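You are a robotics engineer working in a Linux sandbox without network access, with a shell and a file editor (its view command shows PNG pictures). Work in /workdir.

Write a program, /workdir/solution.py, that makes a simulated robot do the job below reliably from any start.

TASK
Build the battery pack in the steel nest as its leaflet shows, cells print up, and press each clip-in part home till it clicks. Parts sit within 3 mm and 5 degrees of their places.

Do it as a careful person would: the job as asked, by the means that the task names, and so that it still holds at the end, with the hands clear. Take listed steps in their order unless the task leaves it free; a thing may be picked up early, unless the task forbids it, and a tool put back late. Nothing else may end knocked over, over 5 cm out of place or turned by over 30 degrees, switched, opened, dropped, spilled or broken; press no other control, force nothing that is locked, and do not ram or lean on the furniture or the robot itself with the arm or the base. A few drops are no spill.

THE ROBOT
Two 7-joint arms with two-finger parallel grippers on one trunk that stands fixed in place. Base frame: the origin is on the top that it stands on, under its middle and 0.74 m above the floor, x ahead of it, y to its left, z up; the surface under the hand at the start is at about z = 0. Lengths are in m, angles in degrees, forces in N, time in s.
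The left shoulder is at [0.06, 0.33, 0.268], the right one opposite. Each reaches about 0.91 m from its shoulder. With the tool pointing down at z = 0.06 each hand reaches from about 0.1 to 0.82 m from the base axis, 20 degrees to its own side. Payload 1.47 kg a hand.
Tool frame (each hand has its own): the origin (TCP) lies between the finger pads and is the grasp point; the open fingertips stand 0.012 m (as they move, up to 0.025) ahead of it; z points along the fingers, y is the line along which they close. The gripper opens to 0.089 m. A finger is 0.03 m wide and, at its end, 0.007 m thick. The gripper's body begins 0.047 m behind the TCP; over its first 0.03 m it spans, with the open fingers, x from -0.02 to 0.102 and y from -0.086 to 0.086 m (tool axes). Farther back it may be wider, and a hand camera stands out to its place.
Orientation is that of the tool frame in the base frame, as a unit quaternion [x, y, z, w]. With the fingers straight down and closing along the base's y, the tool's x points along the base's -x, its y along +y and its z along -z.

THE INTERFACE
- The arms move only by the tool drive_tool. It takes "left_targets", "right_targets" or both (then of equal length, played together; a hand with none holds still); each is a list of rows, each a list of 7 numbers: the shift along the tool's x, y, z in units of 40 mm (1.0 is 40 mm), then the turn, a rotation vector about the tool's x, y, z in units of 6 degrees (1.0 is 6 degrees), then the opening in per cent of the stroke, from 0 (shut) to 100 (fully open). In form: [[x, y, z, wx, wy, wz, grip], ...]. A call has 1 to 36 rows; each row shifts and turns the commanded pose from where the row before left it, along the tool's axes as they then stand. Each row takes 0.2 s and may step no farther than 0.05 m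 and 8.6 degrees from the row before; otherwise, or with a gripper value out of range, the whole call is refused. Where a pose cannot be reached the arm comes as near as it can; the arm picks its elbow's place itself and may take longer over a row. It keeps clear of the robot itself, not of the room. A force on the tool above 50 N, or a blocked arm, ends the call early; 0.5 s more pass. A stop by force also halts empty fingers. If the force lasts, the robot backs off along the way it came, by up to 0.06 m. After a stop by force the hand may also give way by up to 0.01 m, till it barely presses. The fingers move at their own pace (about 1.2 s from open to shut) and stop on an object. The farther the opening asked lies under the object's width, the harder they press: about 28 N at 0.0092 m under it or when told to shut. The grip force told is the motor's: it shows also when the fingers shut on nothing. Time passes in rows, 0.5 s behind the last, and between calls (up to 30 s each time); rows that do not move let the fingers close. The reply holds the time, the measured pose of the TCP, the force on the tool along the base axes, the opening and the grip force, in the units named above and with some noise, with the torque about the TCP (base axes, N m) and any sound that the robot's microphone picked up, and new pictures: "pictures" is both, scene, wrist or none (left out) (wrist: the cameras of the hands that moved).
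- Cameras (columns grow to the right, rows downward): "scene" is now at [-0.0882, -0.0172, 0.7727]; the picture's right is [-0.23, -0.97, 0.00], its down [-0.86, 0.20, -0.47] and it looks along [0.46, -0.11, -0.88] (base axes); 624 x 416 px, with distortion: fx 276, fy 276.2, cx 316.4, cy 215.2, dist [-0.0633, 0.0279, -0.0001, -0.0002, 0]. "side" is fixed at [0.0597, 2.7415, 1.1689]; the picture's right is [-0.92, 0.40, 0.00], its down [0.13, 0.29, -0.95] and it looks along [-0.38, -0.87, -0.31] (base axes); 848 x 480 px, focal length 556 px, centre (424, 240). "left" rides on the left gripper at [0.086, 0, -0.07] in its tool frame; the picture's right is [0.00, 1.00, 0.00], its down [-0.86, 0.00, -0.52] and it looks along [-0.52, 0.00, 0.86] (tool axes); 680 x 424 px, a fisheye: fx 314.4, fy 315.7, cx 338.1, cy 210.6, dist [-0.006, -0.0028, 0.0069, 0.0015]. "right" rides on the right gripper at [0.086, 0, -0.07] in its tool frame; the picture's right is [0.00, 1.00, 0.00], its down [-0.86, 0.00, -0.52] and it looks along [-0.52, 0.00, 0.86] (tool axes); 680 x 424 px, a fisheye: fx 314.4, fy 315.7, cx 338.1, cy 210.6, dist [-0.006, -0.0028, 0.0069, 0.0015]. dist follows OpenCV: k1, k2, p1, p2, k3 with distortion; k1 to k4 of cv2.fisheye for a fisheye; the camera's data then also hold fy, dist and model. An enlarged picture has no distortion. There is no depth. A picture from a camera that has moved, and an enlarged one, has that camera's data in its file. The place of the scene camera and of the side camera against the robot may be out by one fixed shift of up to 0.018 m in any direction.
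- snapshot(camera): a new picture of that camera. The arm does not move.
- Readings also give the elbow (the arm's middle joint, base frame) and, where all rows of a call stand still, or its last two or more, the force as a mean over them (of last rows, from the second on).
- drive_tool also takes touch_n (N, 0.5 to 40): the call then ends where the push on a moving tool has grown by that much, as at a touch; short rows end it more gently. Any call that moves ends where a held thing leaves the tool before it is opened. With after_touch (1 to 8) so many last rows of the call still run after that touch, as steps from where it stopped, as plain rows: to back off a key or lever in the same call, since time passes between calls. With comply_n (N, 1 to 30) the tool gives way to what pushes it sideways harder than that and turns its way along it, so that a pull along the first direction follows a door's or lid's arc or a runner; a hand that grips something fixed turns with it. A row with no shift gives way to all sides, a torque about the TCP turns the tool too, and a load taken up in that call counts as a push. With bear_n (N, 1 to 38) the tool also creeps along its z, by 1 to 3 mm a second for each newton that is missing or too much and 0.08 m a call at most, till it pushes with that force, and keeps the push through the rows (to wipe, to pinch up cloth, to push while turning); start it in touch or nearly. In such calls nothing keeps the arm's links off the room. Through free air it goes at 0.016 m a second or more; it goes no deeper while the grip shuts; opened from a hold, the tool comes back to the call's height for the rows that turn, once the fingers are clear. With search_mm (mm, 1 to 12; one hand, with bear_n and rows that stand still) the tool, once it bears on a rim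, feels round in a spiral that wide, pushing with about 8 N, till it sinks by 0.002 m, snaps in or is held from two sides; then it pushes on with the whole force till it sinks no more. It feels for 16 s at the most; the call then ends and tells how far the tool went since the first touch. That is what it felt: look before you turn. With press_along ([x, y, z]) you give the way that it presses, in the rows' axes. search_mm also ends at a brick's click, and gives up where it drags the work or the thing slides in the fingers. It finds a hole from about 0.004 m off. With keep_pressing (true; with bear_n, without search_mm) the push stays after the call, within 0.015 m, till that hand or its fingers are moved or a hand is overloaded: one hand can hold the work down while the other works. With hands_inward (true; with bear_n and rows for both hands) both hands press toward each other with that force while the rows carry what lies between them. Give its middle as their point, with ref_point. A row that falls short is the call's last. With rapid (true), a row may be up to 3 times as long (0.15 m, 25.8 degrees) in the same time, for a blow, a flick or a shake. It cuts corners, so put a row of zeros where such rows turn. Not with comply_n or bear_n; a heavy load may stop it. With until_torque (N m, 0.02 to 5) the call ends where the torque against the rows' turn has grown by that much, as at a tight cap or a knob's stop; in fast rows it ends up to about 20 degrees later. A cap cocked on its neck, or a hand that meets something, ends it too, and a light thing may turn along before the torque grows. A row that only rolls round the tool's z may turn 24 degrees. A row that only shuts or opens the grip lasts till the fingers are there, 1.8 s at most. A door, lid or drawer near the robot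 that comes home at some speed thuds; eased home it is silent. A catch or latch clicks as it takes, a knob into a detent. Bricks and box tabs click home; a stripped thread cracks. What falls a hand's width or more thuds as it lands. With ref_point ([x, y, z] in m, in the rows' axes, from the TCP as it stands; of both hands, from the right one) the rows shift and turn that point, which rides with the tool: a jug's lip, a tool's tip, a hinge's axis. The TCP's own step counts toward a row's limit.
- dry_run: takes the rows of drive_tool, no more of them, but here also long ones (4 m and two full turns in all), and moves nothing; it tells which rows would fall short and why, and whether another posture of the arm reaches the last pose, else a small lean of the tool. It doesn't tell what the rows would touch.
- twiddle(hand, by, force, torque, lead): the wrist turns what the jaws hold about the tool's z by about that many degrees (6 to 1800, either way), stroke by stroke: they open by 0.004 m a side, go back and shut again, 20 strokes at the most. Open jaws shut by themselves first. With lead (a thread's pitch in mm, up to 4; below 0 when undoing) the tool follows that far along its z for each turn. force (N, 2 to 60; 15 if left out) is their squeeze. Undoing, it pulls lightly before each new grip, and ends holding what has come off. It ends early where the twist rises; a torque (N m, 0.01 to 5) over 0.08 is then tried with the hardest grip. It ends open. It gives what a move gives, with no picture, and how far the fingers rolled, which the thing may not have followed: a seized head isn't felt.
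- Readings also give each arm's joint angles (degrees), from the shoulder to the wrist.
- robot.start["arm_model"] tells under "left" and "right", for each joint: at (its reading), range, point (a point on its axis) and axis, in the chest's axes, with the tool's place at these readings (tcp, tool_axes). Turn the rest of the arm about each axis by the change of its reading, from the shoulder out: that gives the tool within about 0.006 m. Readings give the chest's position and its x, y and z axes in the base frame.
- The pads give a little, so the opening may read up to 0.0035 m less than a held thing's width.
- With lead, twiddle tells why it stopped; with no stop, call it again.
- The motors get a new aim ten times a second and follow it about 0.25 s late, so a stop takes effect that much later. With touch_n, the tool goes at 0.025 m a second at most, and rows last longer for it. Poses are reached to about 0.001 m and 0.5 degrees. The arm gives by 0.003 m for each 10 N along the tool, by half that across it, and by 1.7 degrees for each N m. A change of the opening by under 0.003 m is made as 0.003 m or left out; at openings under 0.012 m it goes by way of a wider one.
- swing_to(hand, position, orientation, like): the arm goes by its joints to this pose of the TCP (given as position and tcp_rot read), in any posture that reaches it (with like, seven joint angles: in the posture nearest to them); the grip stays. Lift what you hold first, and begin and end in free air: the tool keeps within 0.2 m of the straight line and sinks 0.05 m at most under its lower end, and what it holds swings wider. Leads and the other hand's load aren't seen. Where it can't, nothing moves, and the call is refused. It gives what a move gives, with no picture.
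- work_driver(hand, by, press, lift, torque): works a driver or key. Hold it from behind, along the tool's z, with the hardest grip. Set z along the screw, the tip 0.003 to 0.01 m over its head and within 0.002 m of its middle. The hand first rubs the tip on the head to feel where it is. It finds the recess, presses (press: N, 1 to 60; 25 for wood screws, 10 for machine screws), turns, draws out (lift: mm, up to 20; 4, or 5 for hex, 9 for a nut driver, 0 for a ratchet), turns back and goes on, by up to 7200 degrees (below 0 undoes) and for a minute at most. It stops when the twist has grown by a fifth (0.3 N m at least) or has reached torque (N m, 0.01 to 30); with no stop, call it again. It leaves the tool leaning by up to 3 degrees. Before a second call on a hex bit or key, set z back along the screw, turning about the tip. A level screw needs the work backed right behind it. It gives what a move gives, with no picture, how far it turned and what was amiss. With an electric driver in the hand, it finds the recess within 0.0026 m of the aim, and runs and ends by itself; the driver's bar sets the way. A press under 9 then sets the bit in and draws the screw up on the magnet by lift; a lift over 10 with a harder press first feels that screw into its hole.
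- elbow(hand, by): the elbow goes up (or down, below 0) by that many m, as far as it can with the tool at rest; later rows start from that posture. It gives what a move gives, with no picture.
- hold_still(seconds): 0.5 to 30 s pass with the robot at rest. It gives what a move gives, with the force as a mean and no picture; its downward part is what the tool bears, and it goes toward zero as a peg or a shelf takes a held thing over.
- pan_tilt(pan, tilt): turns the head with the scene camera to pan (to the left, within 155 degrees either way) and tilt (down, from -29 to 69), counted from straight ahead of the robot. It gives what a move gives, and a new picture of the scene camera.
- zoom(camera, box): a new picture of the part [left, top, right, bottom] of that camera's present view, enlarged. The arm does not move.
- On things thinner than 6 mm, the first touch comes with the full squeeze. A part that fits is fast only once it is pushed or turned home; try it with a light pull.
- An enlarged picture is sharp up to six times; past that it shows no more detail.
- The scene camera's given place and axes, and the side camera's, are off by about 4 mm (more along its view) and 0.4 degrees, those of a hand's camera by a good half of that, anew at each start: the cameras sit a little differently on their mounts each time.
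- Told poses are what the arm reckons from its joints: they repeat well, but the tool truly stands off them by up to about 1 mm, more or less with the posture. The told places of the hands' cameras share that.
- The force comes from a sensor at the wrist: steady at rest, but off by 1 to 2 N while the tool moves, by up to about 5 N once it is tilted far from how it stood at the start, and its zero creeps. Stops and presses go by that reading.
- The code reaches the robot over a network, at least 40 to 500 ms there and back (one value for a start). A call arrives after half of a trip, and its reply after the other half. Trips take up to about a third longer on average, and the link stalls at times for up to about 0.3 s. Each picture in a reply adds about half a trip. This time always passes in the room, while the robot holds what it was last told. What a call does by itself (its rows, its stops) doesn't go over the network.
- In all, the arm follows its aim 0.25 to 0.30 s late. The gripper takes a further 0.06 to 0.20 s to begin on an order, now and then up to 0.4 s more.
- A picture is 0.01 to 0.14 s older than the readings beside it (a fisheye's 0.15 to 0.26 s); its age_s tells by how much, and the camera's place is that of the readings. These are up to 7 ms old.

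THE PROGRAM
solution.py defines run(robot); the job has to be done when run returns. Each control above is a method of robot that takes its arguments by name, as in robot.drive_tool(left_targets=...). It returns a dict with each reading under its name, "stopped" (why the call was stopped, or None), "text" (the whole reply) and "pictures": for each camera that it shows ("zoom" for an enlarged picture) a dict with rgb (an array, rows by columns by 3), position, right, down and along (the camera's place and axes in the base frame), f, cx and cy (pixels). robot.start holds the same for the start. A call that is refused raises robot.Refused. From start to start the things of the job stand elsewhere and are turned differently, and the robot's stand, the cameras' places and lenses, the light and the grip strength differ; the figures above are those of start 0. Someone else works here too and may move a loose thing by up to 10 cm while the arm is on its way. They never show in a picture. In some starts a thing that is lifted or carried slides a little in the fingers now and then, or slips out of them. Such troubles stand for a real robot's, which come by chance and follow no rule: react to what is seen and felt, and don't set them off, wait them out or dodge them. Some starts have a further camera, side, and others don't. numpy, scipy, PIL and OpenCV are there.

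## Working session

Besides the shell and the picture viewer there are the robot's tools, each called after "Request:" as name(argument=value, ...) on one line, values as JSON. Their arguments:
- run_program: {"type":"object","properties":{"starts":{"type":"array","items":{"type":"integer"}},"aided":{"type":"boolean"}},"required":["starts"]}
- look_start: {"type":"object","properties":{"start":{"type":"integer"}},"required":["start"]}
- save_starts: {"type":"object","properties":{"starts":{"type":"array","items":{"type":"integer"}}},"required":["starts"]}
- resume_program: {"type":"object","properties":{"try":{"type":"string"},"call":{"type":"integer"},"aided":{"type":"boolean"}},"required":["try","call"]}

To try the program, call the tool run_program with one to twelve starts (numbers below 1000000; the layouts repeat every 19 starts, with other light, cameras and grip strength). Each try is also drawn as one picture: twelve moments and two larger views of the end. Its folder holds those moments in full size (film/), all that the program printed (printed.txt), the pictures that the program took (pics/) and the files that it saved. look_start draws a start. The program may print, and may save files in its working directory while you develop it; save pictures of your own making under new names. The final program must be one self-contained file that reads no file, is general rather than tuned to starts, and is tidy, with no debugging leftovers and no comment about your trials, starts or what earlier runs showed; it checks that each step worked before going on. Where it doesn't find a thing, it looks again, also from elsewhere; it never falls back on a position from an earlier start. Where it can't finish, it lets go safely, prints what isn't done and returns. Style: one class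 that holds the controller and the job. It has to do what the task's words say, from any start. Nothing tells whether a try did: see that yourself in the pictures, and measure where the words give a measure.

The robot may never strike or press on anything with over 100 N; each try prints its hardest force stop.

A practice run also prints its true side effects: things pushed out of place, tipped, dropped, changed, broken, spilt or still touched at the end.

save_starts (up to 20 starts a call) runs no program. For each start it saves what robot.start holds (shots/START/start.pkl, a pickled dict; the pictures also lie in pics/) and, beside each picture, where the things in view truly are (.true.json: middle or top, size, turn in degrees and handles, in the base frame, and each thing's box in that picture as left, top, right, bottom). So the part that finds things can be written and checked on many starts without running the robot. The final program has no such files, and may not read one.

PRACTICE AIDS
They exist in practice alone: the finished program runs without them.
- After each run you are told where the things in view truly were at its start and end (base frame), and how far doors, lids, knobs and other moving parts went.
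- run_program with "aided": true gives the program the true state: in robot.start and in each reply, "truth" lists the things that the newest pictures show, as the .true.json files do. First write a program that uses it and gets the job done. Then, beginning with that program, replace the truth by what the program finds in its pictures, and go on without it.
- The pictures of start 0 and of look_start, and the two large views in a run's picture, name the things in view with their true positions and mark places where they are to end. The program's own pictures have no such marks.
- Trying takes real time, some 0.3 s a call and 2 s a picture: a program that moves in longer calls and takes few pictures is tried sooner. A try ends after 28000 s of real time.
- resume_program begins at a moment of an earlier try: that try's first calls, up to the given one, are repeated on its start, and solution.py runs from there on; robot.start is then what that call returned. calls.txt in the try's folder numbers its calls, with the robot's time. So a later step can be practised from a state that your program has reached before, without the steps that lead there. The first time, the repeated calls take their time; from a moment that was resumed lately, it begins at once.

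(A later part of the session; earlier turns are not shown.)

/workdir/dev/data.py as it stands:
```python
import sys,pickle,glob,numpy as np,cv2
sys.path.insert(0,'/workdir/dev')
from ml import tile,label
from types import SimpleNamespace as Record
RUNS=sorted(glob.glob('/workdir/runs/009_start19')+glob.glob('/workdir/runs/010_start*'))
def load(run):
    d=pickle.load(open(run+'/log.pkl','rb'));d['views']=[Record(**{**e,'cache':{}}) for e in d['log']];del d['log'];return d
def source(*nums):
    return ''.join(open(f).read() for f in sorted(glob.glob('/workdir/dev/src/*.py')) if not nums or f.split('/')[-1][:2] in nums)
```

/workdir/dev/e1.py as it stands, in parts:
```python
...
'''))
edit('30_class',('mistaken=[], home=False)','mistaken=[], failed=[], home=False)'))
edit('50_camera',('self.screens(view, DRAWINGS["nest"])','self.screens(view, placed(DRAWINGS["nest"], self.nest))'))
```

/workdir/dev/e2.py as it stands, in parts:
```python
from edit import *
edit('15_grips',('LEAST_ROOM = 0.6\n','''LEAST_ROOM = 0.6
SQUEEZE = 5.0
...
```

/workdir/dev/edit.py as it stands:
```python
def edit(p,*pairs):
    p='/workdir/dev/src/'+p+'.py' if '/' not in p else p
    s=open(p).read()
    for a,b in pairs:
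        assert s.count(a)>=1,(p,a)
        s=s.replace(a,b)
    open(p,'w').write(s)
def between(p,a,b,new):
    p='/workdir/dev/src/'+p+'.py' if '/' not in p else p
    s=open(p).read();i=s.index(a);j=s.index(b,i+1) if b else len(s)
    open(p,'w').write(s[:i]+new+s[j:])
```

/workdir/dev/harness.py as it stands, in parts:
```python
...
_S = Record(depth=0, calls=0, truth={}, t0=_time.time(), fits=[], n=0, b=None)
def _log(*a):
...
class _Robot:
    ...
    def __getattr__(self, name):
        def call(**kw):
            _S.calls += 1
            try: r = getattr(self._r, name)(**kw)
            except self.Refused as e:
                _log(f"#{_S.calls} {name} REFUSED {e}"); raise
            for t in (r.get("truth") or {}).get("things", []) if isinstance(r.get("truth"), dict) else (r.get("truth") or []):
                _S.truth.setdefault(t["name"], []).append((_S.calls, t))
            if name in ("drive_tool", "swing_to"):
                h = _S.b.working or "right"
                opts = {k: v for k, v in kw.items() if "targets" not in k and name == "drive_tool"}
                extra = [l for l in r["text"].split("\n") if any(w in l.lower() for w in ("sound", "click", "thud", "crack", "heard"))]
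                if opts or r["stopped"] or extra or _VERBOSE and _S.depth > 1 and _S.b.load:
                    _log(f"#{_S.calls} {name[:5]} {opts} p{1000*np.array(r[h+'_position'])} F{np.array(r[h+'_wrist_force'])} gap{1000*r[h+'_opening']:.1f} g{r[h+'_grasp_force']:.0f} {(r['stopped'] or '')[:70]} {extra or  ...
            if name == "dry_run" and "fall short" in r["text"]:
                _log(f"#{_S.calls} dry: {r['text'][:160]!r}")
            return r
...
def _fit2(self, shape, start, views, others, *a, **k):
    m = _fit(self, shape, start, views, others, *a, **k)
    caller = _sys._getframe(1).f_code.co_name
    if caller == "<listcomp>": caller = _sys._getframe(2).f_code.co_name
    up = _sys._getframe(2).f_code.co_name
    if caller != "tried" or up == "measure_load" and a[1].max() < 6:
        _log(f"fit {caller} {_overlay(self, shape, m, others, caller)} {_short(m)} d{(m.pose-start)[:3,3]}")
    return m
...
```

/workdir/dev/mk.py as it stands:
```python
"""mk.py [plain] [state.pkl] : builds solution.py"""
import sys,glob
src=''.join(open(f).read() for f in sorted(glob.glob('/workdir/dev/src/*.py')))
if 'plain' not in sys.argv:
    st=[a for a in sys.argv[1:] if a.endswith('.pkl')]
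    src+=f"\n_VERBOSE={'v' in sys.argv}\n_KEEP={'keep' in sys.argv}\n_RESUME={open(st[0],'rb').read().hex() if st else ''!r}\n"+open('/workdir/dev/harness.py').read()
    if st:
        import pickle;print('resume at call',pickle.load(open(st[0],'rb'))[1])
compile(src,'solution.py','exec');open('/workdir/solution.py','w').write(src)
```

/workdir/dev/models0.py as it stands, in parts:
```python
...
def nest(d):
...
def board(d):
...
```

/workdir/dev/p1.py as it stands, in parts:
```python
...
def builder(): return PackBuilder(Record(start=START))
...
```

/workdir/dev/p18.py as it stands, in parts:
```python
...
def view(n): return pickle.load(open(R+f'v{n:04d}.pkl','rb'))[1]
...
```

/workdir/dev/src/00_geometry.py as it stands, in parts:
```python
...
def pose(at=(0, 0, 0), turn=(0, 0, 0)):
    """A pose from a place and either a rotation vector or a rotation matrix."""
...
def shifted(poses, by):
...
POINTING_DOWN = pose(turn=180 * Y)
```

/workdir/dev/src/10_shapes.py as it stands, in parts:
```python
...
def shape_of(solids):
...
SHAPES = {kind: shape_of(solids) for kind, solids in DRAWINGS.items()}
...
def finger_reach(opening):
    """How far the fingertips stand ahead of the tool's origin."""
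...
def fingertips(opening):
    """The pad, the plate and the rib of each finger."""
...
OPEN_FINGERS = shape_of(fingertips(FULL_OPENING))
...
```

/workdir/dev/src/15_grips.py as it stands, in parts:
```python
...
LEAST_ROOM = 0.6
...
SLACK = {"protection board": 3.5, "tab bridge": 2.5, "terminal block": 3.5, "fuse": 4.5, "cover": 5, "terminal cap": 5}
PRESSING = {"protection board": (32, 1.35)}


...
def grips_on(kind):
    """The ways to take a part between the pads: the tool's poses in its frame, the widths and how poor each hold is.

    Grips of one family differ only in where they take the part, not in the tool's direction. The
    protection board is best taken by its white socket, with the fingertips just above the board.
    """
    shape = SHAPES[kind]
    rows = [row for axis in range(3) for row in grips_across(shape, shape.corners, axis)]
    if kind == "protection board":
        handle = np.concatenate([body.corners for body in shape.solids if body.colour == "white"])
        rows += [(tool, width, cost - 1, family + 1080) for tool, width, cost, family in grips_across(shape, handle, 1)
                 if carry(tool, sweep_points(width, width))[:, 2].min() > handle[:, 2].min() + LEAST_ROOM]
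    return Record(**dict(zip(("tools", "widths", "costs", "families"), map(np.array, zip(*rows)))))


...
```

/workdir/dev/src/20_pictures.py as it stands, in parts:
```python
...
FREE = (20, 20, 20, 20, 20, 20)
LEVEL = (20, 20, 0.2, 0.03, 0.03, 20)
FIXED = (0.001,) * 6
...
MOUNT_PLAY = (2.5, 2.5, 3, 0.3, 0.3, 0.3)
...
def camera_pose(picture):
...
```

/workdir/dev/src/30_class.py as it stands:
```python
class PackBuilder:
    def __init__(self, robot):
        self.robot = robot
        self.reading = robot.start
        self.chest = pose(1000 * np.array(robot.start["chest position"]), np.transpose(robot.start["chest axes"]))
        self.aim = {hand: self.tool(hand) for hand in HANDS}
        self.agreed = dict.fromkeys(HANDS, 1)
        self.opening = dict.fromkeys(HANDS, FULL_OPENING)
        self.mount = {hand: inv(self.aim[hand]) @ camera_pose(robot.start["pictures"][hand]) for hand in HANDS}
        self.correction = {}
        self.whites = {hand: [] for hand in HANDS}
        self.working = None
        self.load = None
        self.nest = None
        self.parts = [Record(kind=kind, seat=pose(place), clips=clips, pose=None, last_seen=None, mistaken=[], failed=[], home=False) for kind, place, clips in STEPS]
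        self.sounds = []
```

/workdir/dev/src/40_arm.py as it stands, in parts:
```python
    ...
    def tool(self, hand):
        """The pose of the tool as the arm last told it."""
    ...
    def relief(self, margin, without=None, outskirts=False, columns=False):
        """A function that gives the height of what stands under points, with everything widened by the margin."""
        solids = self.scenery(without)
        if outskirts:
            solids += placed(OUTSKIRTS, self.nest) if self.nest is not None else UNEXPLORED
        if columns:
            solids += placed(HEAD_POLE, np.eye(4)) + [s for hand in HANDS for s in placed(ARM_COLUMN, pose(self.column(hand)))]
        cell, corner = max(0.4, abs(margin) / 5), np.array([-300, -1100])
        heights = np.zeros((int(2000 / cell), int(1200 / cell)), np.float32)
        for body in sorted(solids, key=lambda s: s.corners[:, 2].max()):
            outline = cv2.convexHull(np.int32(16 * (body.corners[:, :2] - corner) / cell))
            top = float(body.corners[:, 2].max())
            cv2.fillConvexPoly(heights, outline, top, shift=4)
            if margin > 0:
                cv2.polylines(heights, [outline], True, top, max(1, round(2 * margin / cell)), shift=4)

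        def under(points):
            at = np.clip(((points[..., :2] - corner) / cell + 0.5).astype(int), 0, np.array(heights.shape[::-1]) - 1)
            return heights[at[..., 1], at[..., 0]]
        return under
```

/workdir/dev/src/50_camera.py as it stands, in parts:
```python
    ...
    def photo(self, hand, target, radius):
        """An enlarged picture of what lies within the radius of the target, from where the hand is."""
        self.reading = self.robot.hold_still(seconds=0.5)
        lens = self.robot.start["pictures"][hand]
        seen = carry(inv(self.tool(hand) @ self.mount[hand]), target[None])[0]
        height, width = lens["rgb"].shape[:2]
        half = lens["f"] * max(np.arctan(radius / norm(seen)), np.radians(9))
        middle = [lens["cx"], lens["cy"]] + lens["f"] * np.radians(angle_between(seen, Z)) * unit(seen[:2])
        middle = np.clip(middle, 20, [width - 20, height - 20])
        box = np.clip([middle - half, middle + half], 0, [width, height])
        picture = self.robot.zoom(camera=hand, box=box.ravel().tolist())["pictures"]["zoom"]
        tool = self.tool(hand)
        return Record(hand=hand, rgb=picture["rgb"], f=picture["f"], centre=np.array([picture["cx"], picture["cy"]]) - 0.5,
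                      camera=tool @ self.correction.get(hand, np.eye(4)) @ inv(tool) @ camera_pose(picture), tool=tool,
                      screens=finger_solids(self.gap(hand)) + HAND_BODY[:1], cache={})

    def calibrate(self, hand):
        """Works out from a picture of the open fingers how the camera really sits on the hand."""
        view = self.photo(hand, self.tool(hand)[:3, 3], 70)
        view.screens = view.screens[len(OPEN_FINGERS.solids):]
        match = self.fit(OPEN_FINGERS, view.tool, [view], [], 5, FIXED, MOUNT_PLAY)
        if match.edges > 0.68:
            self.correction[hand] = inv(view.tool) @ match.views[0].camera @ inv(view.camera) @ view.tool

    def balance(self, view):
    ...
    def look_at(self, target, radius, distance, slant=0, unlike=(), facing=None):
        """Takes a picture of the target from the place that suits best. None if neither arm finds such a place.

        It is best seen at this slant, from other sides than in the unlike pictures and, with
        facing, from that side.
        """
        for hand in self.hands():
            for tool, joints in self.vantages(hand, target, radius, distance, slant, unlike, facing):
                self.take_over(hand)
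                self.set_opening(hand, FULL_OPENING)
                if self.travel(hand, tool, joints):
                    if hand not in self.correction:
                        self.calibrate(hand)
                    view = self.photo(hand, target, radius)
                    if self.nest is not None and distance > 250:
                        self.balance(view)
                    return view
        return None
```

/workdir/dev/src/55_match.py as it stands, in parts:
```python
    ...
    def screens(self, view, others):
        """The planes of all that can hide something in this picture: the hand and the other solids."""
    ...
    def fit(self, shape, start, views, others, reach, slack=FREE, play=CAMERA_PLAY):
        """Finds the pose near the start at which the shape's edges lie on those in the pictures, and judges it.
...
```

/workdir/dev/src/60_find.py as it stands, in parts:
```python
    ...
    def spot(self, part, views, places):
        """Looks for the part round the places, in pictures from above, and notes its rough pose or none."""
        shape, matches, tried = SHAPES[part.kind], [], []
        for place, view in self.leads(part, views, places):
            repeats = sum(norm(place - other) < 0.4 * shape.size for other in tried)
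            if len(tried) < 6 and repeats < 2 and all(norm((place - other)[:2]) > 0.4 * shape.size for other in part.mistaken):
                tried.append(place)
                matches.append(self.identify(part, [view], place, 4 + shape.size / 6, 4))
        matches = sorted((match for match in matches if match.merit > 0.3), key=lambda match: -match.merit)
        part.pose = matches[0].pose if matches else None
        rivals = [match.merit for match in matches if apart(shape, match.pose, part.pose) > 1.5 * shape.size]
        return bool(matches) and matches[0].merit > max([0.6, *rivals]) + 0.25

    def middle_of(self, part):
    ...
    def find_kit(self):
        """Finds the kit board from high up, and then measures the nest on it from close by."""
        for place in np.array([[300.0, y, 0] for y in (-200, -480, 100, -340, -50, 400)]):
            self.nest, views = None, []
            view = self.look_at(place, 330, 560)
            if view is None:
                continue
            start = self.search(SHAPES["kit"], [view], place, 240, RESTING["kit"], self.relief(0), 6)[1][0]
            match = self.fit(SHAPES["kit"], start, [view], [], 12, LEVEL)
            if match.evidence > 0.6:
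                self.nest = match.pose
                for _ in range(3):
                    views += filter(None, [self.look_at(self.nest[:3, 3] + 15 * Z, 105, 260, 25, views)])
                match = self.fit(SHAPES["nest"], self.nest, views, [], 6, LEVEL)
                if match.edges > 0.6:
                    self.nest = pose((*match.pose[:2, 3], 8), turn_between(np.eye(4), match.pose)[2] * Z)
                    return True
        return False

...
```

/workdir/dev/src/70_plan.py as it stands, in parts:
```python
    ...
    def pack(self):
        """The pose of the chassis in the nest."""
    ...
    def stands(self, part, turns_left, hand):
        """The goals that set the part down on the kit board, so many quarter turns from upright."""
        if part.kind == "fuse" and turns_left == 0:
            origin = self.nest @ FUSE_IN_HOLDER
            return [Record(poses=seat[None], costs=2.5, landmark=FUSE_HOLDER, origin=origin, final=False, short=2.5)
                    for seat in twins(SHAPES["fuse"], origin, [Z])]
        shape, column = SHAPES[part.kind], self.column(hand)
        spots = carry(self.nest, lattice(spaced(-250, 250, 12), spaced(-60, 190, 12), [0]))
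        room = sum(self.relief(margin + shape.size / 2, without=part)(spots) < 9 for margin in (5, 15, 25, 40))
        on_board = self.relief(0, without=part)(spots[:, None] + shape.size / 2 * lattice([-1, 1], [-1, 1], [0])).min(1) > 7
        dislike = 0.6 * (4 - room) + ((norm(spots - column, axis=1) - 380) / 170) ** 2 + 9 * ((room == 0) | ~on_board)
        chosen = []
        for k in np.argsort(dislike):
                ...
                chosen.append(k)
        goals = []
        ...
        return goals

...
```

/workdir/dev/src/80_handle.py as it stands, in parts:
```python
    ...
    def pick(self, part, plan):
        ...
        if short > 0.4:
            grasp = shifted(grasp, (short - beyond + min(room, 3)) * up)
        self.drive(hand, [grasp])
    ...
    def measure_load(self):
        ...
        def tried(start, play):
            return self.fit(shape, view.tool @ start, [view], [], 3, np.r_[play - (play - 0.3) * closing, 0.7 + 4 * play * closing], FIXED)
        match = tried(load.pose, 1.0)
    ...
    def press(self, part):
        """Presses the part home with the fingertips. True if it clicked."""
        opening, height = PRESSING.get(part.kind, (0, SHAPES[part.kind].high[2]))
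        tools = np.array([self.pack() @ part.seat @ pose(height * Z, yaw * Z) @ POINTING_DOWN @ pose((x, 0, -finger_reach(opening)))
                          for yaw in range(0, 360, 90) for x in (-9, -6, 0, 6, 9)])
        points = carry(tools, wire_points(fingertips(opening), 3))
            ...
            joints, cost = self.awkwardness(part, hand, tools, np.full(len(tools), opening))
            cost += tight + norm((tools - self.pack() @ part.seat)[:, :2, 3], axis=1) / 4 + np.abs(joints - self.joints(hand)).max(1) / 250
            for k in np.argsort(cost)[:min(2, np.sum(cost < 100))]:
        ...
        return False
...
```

View /workdir/dev/a.png

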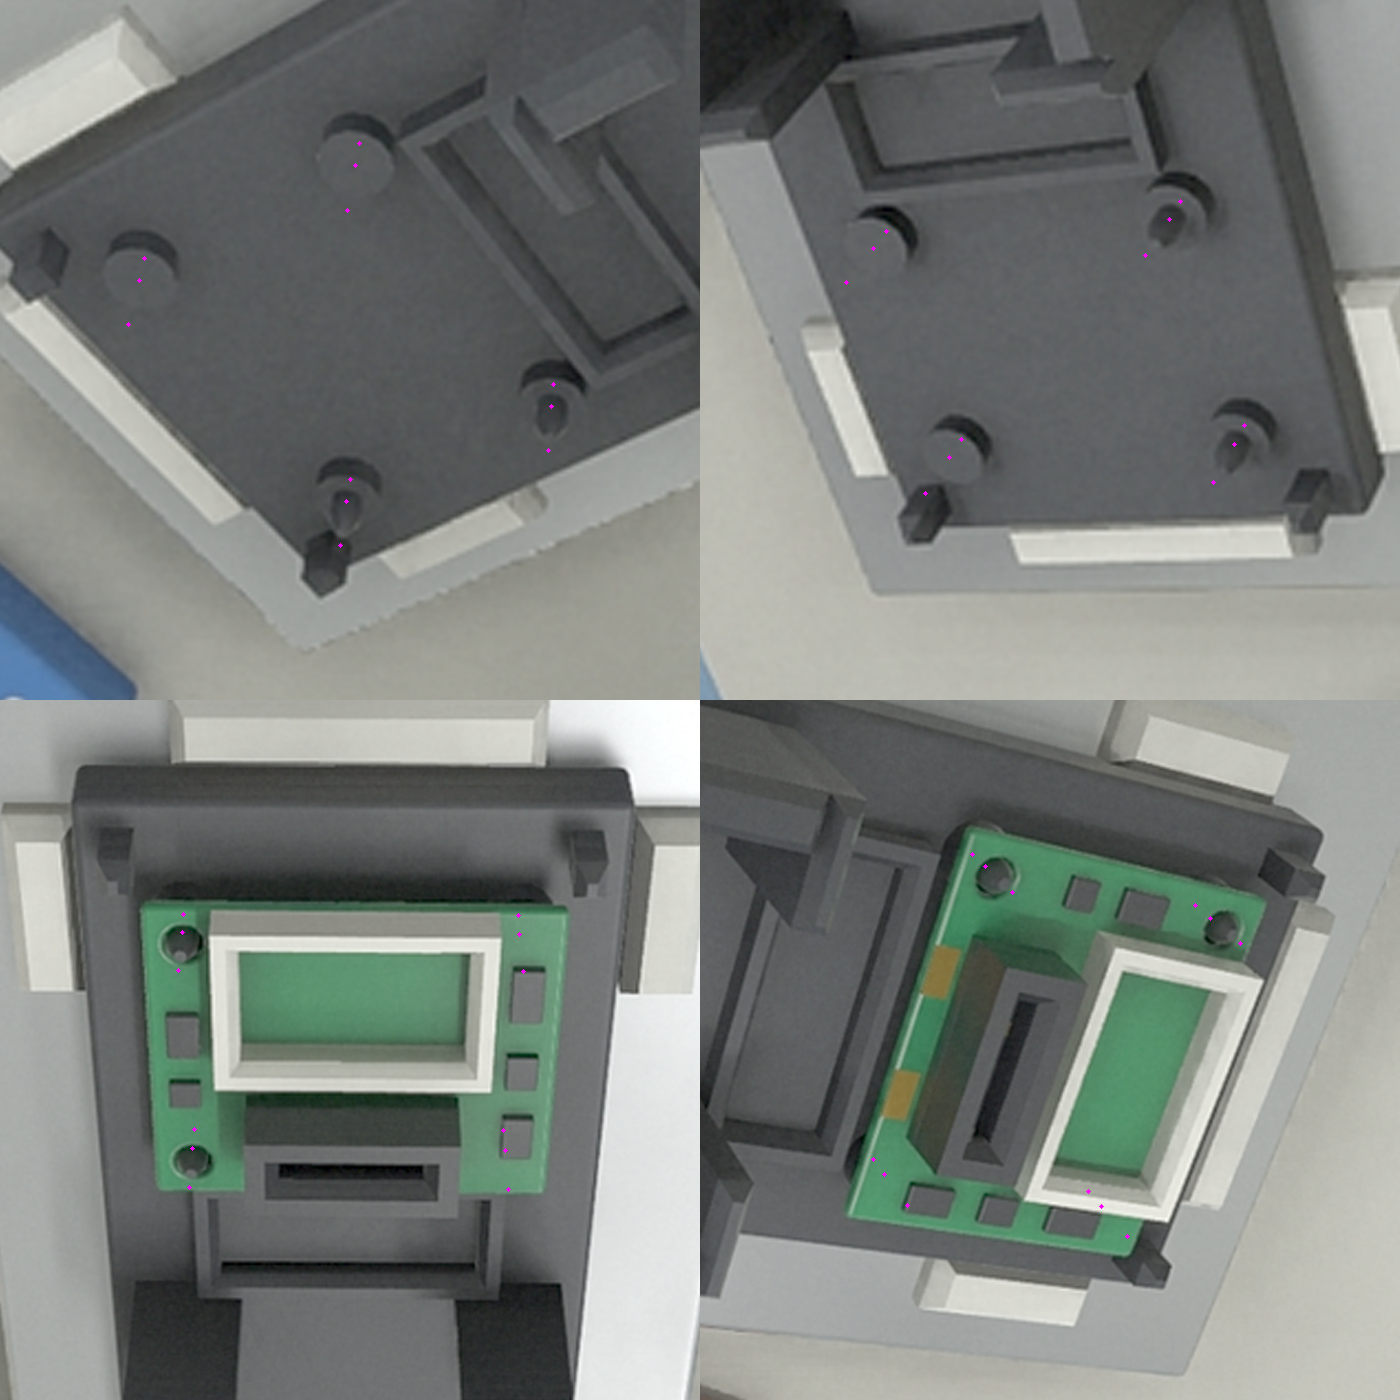

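```bash
cd /workdir/dev; cat > p19.py <<'EOF'
from p1 import *
import json
R='/workdir/runs/012_start21/'
V=[pickle.load(open(f,'rb')) for f in sorted(glob.glob(R+'v*.pkl'))]
b=builder();v=V[0][1];w=Record(**vars(v));w.screens=v.screens[6:]
m=b.fit(OPEN_FINGERS,v.tool,[w],[],5,FIXED,MOUNT_PLAY);mount=inv(v.tool)@m.views[0].camera;print(mount[:3,3],m.edges)
for n,v in V:
    gap=2*(v.screens[0].corners[0,1]+0.1)
    if gap<85:
        F=shape_of(fingertips(gap));w=Record(**vars(v));w.screens=v.screens[6:];w.camera=v.tool@mount
        m=b.fit(F,v.tool,[w],[],2.5,(2,2,2,.1,.1,.1),FIXED);print(n,round(gap,1),round(m.edges,2),(inv(v.tool)@m.pose)[:3,3])
for s in range(19):
    T=json.load(open(glob.glob(f'/workdir/shots/{s}/pics/000_*.true.json')[0]))['things']
    T={t['name']:t for f in glob.glob(f'/workdir/shots/{s}/pics/000_*.true.json') for t in json.load(open(f))['things']}
    t=T.get('protection board');print(s,t and (t['foot_top_z'],t['tilt']),end='; ')
EOF
python p19.py; ls ../runs/011_start21; sed -n 1,40p t_fing.py
```

```text
[ 85.83  -0.96 -67.1 ] 0.7595205644095934
103 60.8 0.77 [ 0.08 -0.03  0.13]
111 54.1 0.64 [-0.78 -0.06  0.92]
116 54.1 0.69 [-0.8  -0.05  1.01]
118 54.1 0.68 [-0.78  0.01  0.44]
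168 60.8 0.77 [ 0.12 -0.04 -0.16]
176 54.1 0.65 [-0.8  -0.02  0.61]
180 54.1 0.68 [-0.77 -0.05  0.6 ]
182 54.1 0.69 [-0.83 -0.04  1.05]
209 33.9 0.84 [ 0.53 -0.09 -0.65]
230 34.9 0.86 [ 0.04 -0.06 -0.01]
251 34.9 0.84 [ 0.26 -0.07 -0.34]
259 27.5 0.79 [-1.38 -0.05  1.68]
263 27.5 0.77 [-1.4  -0.03  1.64]
265 27.5 0.77 [-1.34 -0.06  1.61]
284 32.0 0.78 [-0.11 -0.04  0.27]
0 ([0.016, 0.026], 0); 1 ([0.016, 0.026], 0); 2 ([0.016, 0.026], 0); 3 ([0.016, 0.026], 0); 4 ([0.016, 0.026], 0); 5 ([0.016, 0.026], 0); 6 ([0.016, 0.026], 0); 7 ([0.016, 0.026], 0); 8 ([0.016, 0.026], 0); 9 ([0.016, 0.026], 0); 10 ([0.016, 0.026], 0); 11 ([0.016, 0.026], 0); 12 ([0.016, 0.026], 0); 13 ([0.016, 0.026], 0); 14 ([0.016, 0.026], 0); 15 ([0.016, 0.026], 0); 16 ([0.016, 0.026], 0); 17 ([0.016, 0.026], 0); 18 ([0.016, 0.026], 0); calls.txt
film
film.png
log.pkl
pics
printed.txt
solution.py
def run(robot):
    import pickle
    b=PackBuilder(robot);h='right';log=[]
    n=[t for t in robot.start['truth'] if isinstance(t,dict) and t.get('name')=='protection board']
    tgt=np.array([330.,-230,0])
    b.look_at(h,tgt,330,560,lambda c:(angle_between(c[:,:3,3]-tgt,Z)/20)**2)
    for op in (88.9,60,30,12,0):
        b.set_opening(h,op)
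        for k,(c,r) in enumerate(((np.array([0,0,5.]),op/2+25),(np.array([0,op/2+3,8.]),24))):
            log.append(dict(vars(b.photo(h,carry(b.tool(h),c[None])[0],r)),tag=f'{op} {k}'))
    pickle.dump(dict(log=log),open('log.pkl','wb'))
```

```bash
cd /workdir/dev; cat > e3.py <<'EOF'
from edit import *
edit('30_class',('self.correction = {}','self.calibrated = set()'))
edit('50_camera',('''                      camera=tool @ self.correction.get(hand, np.eye(4)) @ inv(tool) @ camera_pose(picture), tool=tool,
                      screens=finger''','''                      camera=tool @ self.mount[hand], tool=tool, screens=finger'''),
('''            self.correction[hand] = inv(view.tool) @ match.views[0].camera @ inv(view.camera) @ view.tool
''','''            self.mount[hand] = inv(view.tool) @ match.views[0].camera
            self.calibrated.add(hand)
'''),('if hand not in self.correction:','if hand not in self.calibrated:'))
edit('20_pictures',('LEVEL = (20, 20, 0.2, 0.03, 0.03, 20)','LEVEL = (20, 20, 2, 0.03, 0.03, 20)'))
edit('60_find',('self.nest = pose((*match.pose[:2, 3], 8), turn_between','self.nest = pose(match.pose[:3, 3], turn_between'),
('''                self.nest = match.pose
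''','''                self.nest = shifted(match.pose, (8 - match.pose[2, 3]) * Z)
'''),
('''        shape, matches, tried = SHAPES[part.kind], [], []
''','''        shape, matches, tried = SHAPES[part.kind], [], []
        taken = part.mistaken + [self.middle_of(other) for other in self.parts if other is not part and other.kind == part.kind and other.pose is not None]
'''),('for other in part.mistaken):','for other in taken):'))
edit('40_arm',('heights = np.zeros((int(2000 / cell), int(1200 / cell)), np.float32)','heights = np.full((int(2000 / cell), int(1200 / cell)), 0 if self.nest is None else self.nest[2, 3] - 8, np.float32)'))
edit('70_plan',('without=part)(spots) < 9 for','without=part)(spots) < spots[:, 2] + 1 for'),('.min(1) > 7\n','.min(1) > spots[:, 2] - 1\n'))
edit('15_grips',('(tool, width, cost - 1, family + 1080)','(tool, width, cost, family + 1080)'),('[:, 2].min() > handle[:, 2].min() + LEAST_ROOM]','[:, 2].min() > handle[:, 2].min() + 1.6]'),
('protection board is best taken by its white socket, with the fingertips just above the board.','protection board can also be taken by its white socket, with the fingertips just above its chips.'),
('PRESSING = {"protection board": (32, 1.35)}\n',''))
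edit('80_handle',('(short - beyond + min(room, 3)) * up','(short - beyond + (room if beyond else LEAST_ROOM)) * up'),
('''        opening, height = PRESSING.get(part.kind, (0, SHAPES[part.kind].high[2]))
        tools = np.array([self.pack() @ part.seat @ pose(height * Z, yaw * Z) @ POINTING_DOWN @ pose((x, 0, -finger_reach(opening)))
''','''        shape, opening = SHAPES[part.kind], 0
        summit = shape.corners[shape.corners[:, 2] > shape.high[2] - 0.5]
        spot = self.pack() @ part.seat @ pose((*(summit.min(0) + summit.max(0))[:2] / 2, shape.high[2]))
        tools = np.array([spot @ pose(turn=yaw * Z) @ POINTING_DOWN @ pose((x, 0, -finger_reach(opening)))
'''),('norm((tools - self.pack() @ part.seat)[:, :2, 3], axis=1) / 4','norm((tools - spot)[:, :2, 3], axis=1) / 4'),
('np.r_[play - (play - 0.3) * closing, 0.7 + 4 * play * closing]','np.r_[play - (play - 0.4) * closing, 0.7 + 4 * play * closing]'))
edit('/workdir/dev/harness.py',('''                extra = [l for l in r["text"].split("\\n") if any(w in l.lower() for w in ("sound", "click", "thud", "crack", "heard"))]''','''                extra = [l for l in r["text"].split("\\n") if any(w in l.lower() for w in ("sound", "click", "thud", "crack", "heard"))]
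                if extra and not _S.fits: _S.fits.append(1); _log(repr(r["text"]), {k: v for k, v in r.items() if "sound" in k})'''),
('''{(r['stopped'] or '')[:70]}''','''{'TOUCH' if 'changed by as much' in (r['stopped'] or '') else (r['stopped'] or '')[:170]}'''),
('''    if caller != "tried" or up''','''    if caller == "inspect" and a[0] < 3 and start[2, 3] - self.nest[2, 3] - 15 - next(p for p in self.parts if not p.home).seat[2, 3] > 1.5: pass
    elif caller != "tried" or up'''),
('''                if opts or r["stopped"]''','''                if opts or r["stopped"] or name == "drive_tool" and r[h+'_grasp_force'] > 3 and not _S.b.load'''))
EOF
python e3.py; python mk.py keep
```

```text
(no output)
```

Request:
run_program(starts=[21,19], aided=true)

```text
start 21: the program ran to its end; ended at 733 s after 444 calls; force stops 0; side effects: none; picture: runs/013_start21/film.png
truly, at the start (base frame, m): pack chassis middle [0.239, 0.192, 0.023], turned 119.0 degrees; pack cell middle [0.111, -0.16, 0.005], turned 85.0 degrees; spacer pad middle [0.452, -0.081, 0.01], turned 10.0 degrees; pack cell middle [0.299, -0.241, 0.013], turned -90.0 degrees; protection board middle [0.447, -0.24, 0.021], turned -90.0 degrees; tab bridge middle [0.246, -0.348, 0.013], turned -129.0 degrees; terminal block middle [0.48, -0.329, 0.014], turned -4.0 degrees; fuse middle [0.203, -0.11, 0.011], turned 167.0 degrees; pack cover middle [0.451, 0.104, 0.023], turned -90.0 degrees; terminal cap middle [0.44, -0.33, 0.014], turned -90.0 degrees; pack leaflet middle [0.646, -0.163, 0.133], turned -92.0 degrees; pack kit board middle [0.335, -0.08, 0.008], turned -90.0 degrees; new anvil middle [0.365, 0.25, 0.019], turned -90.0 degrees; assembly nest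 middle [0.27, -0.08, 0.018], turned -90.0 degrees; anvil holder middle [0.365, 0.25, 0.005], turned -90.0 degrees; stop bar middle [0.293, 0.4, 0.096], turned -90.0 degrees
truly, at the end (base frame, m): pack chassis middle [0.271, -0.08, 0.038], turned -90.0 degrees; pack cell middle [0.27, -0.055, 0.036], turned -90.0 degrees; spacer pad middle [0.449, -0.061, 0.026], turned 10.0 degrees; pack cell middle [0.299, -0.241, 0.013], turned -90.0 degrees; protection board middle [0.271, -0.128, 0.039], turned -90.0 degrees; tab bridge middle [0.246, -0.348, 0.013], turned -134.0 degrees; terminal block middle [0.48, -0.329, 0.014], turned -4.0 degrees; fuse middle [0.203, -0.11, 0.011], turned 168.0 degrees; pack cover middle [0.451, 0.104, 0.023], turned -90.0 degrees; terminal cap middle [0.44, -0.33, 0.014], turned -90.0 degrees; folded work t-shirt middle [0.124, -0.829, 0.029], turned -89.0 degrees; work t-shirt middle [0.134, -0.544, 0.046], its own corners (two of the hem, then the upper outer ends) [[0.092, -0.641, 0.002], [0.11, -0.61, 0.002], [0.174, -0.641, 0.031], [0.16, -0.639, 0.004]], the middle of its top edge [0.156, -0.485, 0.079], 12% lying open; folded work t-shirt middle [0.141, -0.824, 0.009], turned -91.0 degrees; stop bar middle [0.293, 0.4, 0.096], turned -90.0 degrees; upper die shoe middle [0.287, 0.4, 0.073], turned -90.0 degrees; knurled nut middle [0.242, 0.4, 0.055], turned -90.0 degrees
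Not done: spacer pad, cell, tab bridge, terminal block, fuse, cover, terminal cap
calls 444 real 858s home 3

start 19: the program ran to its end; ended at 57 s after 44 calls; force stops 0; side effects: none; picture: runs/013_start19/film.png
truly, at the start (base frame, m): pack chassis middle [0.26, 0.115, 0.023], turned -90.0 degrees; pack cell middle [0.242, -0.384, 0.009], turned -169.0 degrees; spacer pad middle [0.379, -0.159, 0.01], turned -165.0 degrees; pack cell middle [0.299, -0.241, 0.013], turned -90.0 degrees; protection board middle [0.447, -0.24, 0.021], turned -90.0 degrees; tab bridge middle [0.127, -0.209, 0.005], turned 111.0 degrees; terminal block middle [0.324, -0.327, 0.014], turned 154.0 degrees; fuse middle [0.411, -0.355, 0.011], turned -96.0 degrees; pack cover middle [0.437, 0.092, 0.023], turned 149.0 degrees; terminal cap middle [0.447, -0.315, 0.014], turned 17.0 degrees; pack leaflet middle [0.643, -0.128, 0.133], turned -86.0 degrees; pack kit board middle [0.335, -0.08, 0.008], turned -90.0 degrees; assembly nest middle [0.27, -0.08, 0.018], turned -90.0 degrees; work t-shirt middle [0.134, -0.544, 0.046], its own corners (two of the hem, then the upper outer ends) [[0.092, -0.641, 0.002], [0.11, -0.61, 0.002], [0.173, -0.641, 0.031], [0.16, -0.639, 0.004]], the middle of its top edge [0.156, -0.485, 0.079], 12% lying open; new anvil middle [0.365, 0.25, 0.019], turned -90.0 degrees; anvil holder middle [0.365, 0.25, 0.005], turned -90.0 degrees
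truly, at the end (base frame, m): pack chassis middle [0.26, 0.115, 0.023], turned -90.0 degrees; pack cell middle [0.242, -0.384, 0.009], turned -169.0 degrees; spacer pad middle [0.379, -0.159, 0.01], turned -165.0 degrees; pack cell middle [0.299, -0.241, 0.013], turned -90.0 degrees; protection board middle [0.447, -0.24, 0.021], turned -90.0 degrees; tab bridge middle [0.127, -0.209, 0.005], turned 111.0 degrees; terminal block middle [0.324, -0.327, 0.014], turned 154.0 degrees; fuse middle [0.411, -0.355, 0.011], turned -96.0 degrees; pack cover middle [0.437, 0.092, 0.023], turned 149.0 degrees; terminal cap middle [0.447, -0.315, 0.014], turned 17.0 degrees; assembly nest middle [0.27, -0.08, 0.018], turned -90.0 degrees; pack kit board middle [0.335, -0.08, 0.008], turned -90.0 degrees; stop bar middle [0.293, 0.4, 0.096], turned -90.0 degrees; upper die shoe middle [0.287, 0.4, 0.073], turned -90.0 degrees; knurled nut middle [0.242, 0.4, 0.055], turned -90.0 degrees; burnt anvil middle [0.385, 0.52, 0.014], turned -90.0 degrees
solution.py:433: RuntimeWarning: invalid value encountered in log2
  level = max(0, round(2 * np.log2(blur / 0.8)))
~~~^^^^^^^^^^^^^^^^^^^^^^^^^^^^^^^^^^^^^^^^^^^^^^^^^^^^^^^^^^^^^^^^^^^^^^^^
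  File "solution.py", line 919, in search
    image, covered = self.flattened(view, middle, reach + rim, cell)
                     ~~~~~~~~~~~~~~^^^^^^^^^^^^^^^^^^^^^^^^^^^^^^^^^
  File "solution.py", line 896, in flattened
    return read_off(softened(view, 0.45 * cell * view.f / seen[half, half, 2]), at), in_picture(view, at) & (seen[..., 2] > 1)
                    ~~~~~~~~^^^^^^^^^^^^^^^^^^^^^^^^^^^^^^^^^^^^^^^^^^^^^^^^^^
  File "solution.py", line 433, in softened
    level = max(0, round(2 * np.log2(blur / 0.8)))
                   ~~~~~^^^^^^^^^^^^^^^^^^^^^^^^^
ValueError: cannot convert float NaN to integer

calls 44 real 65s home 0
```

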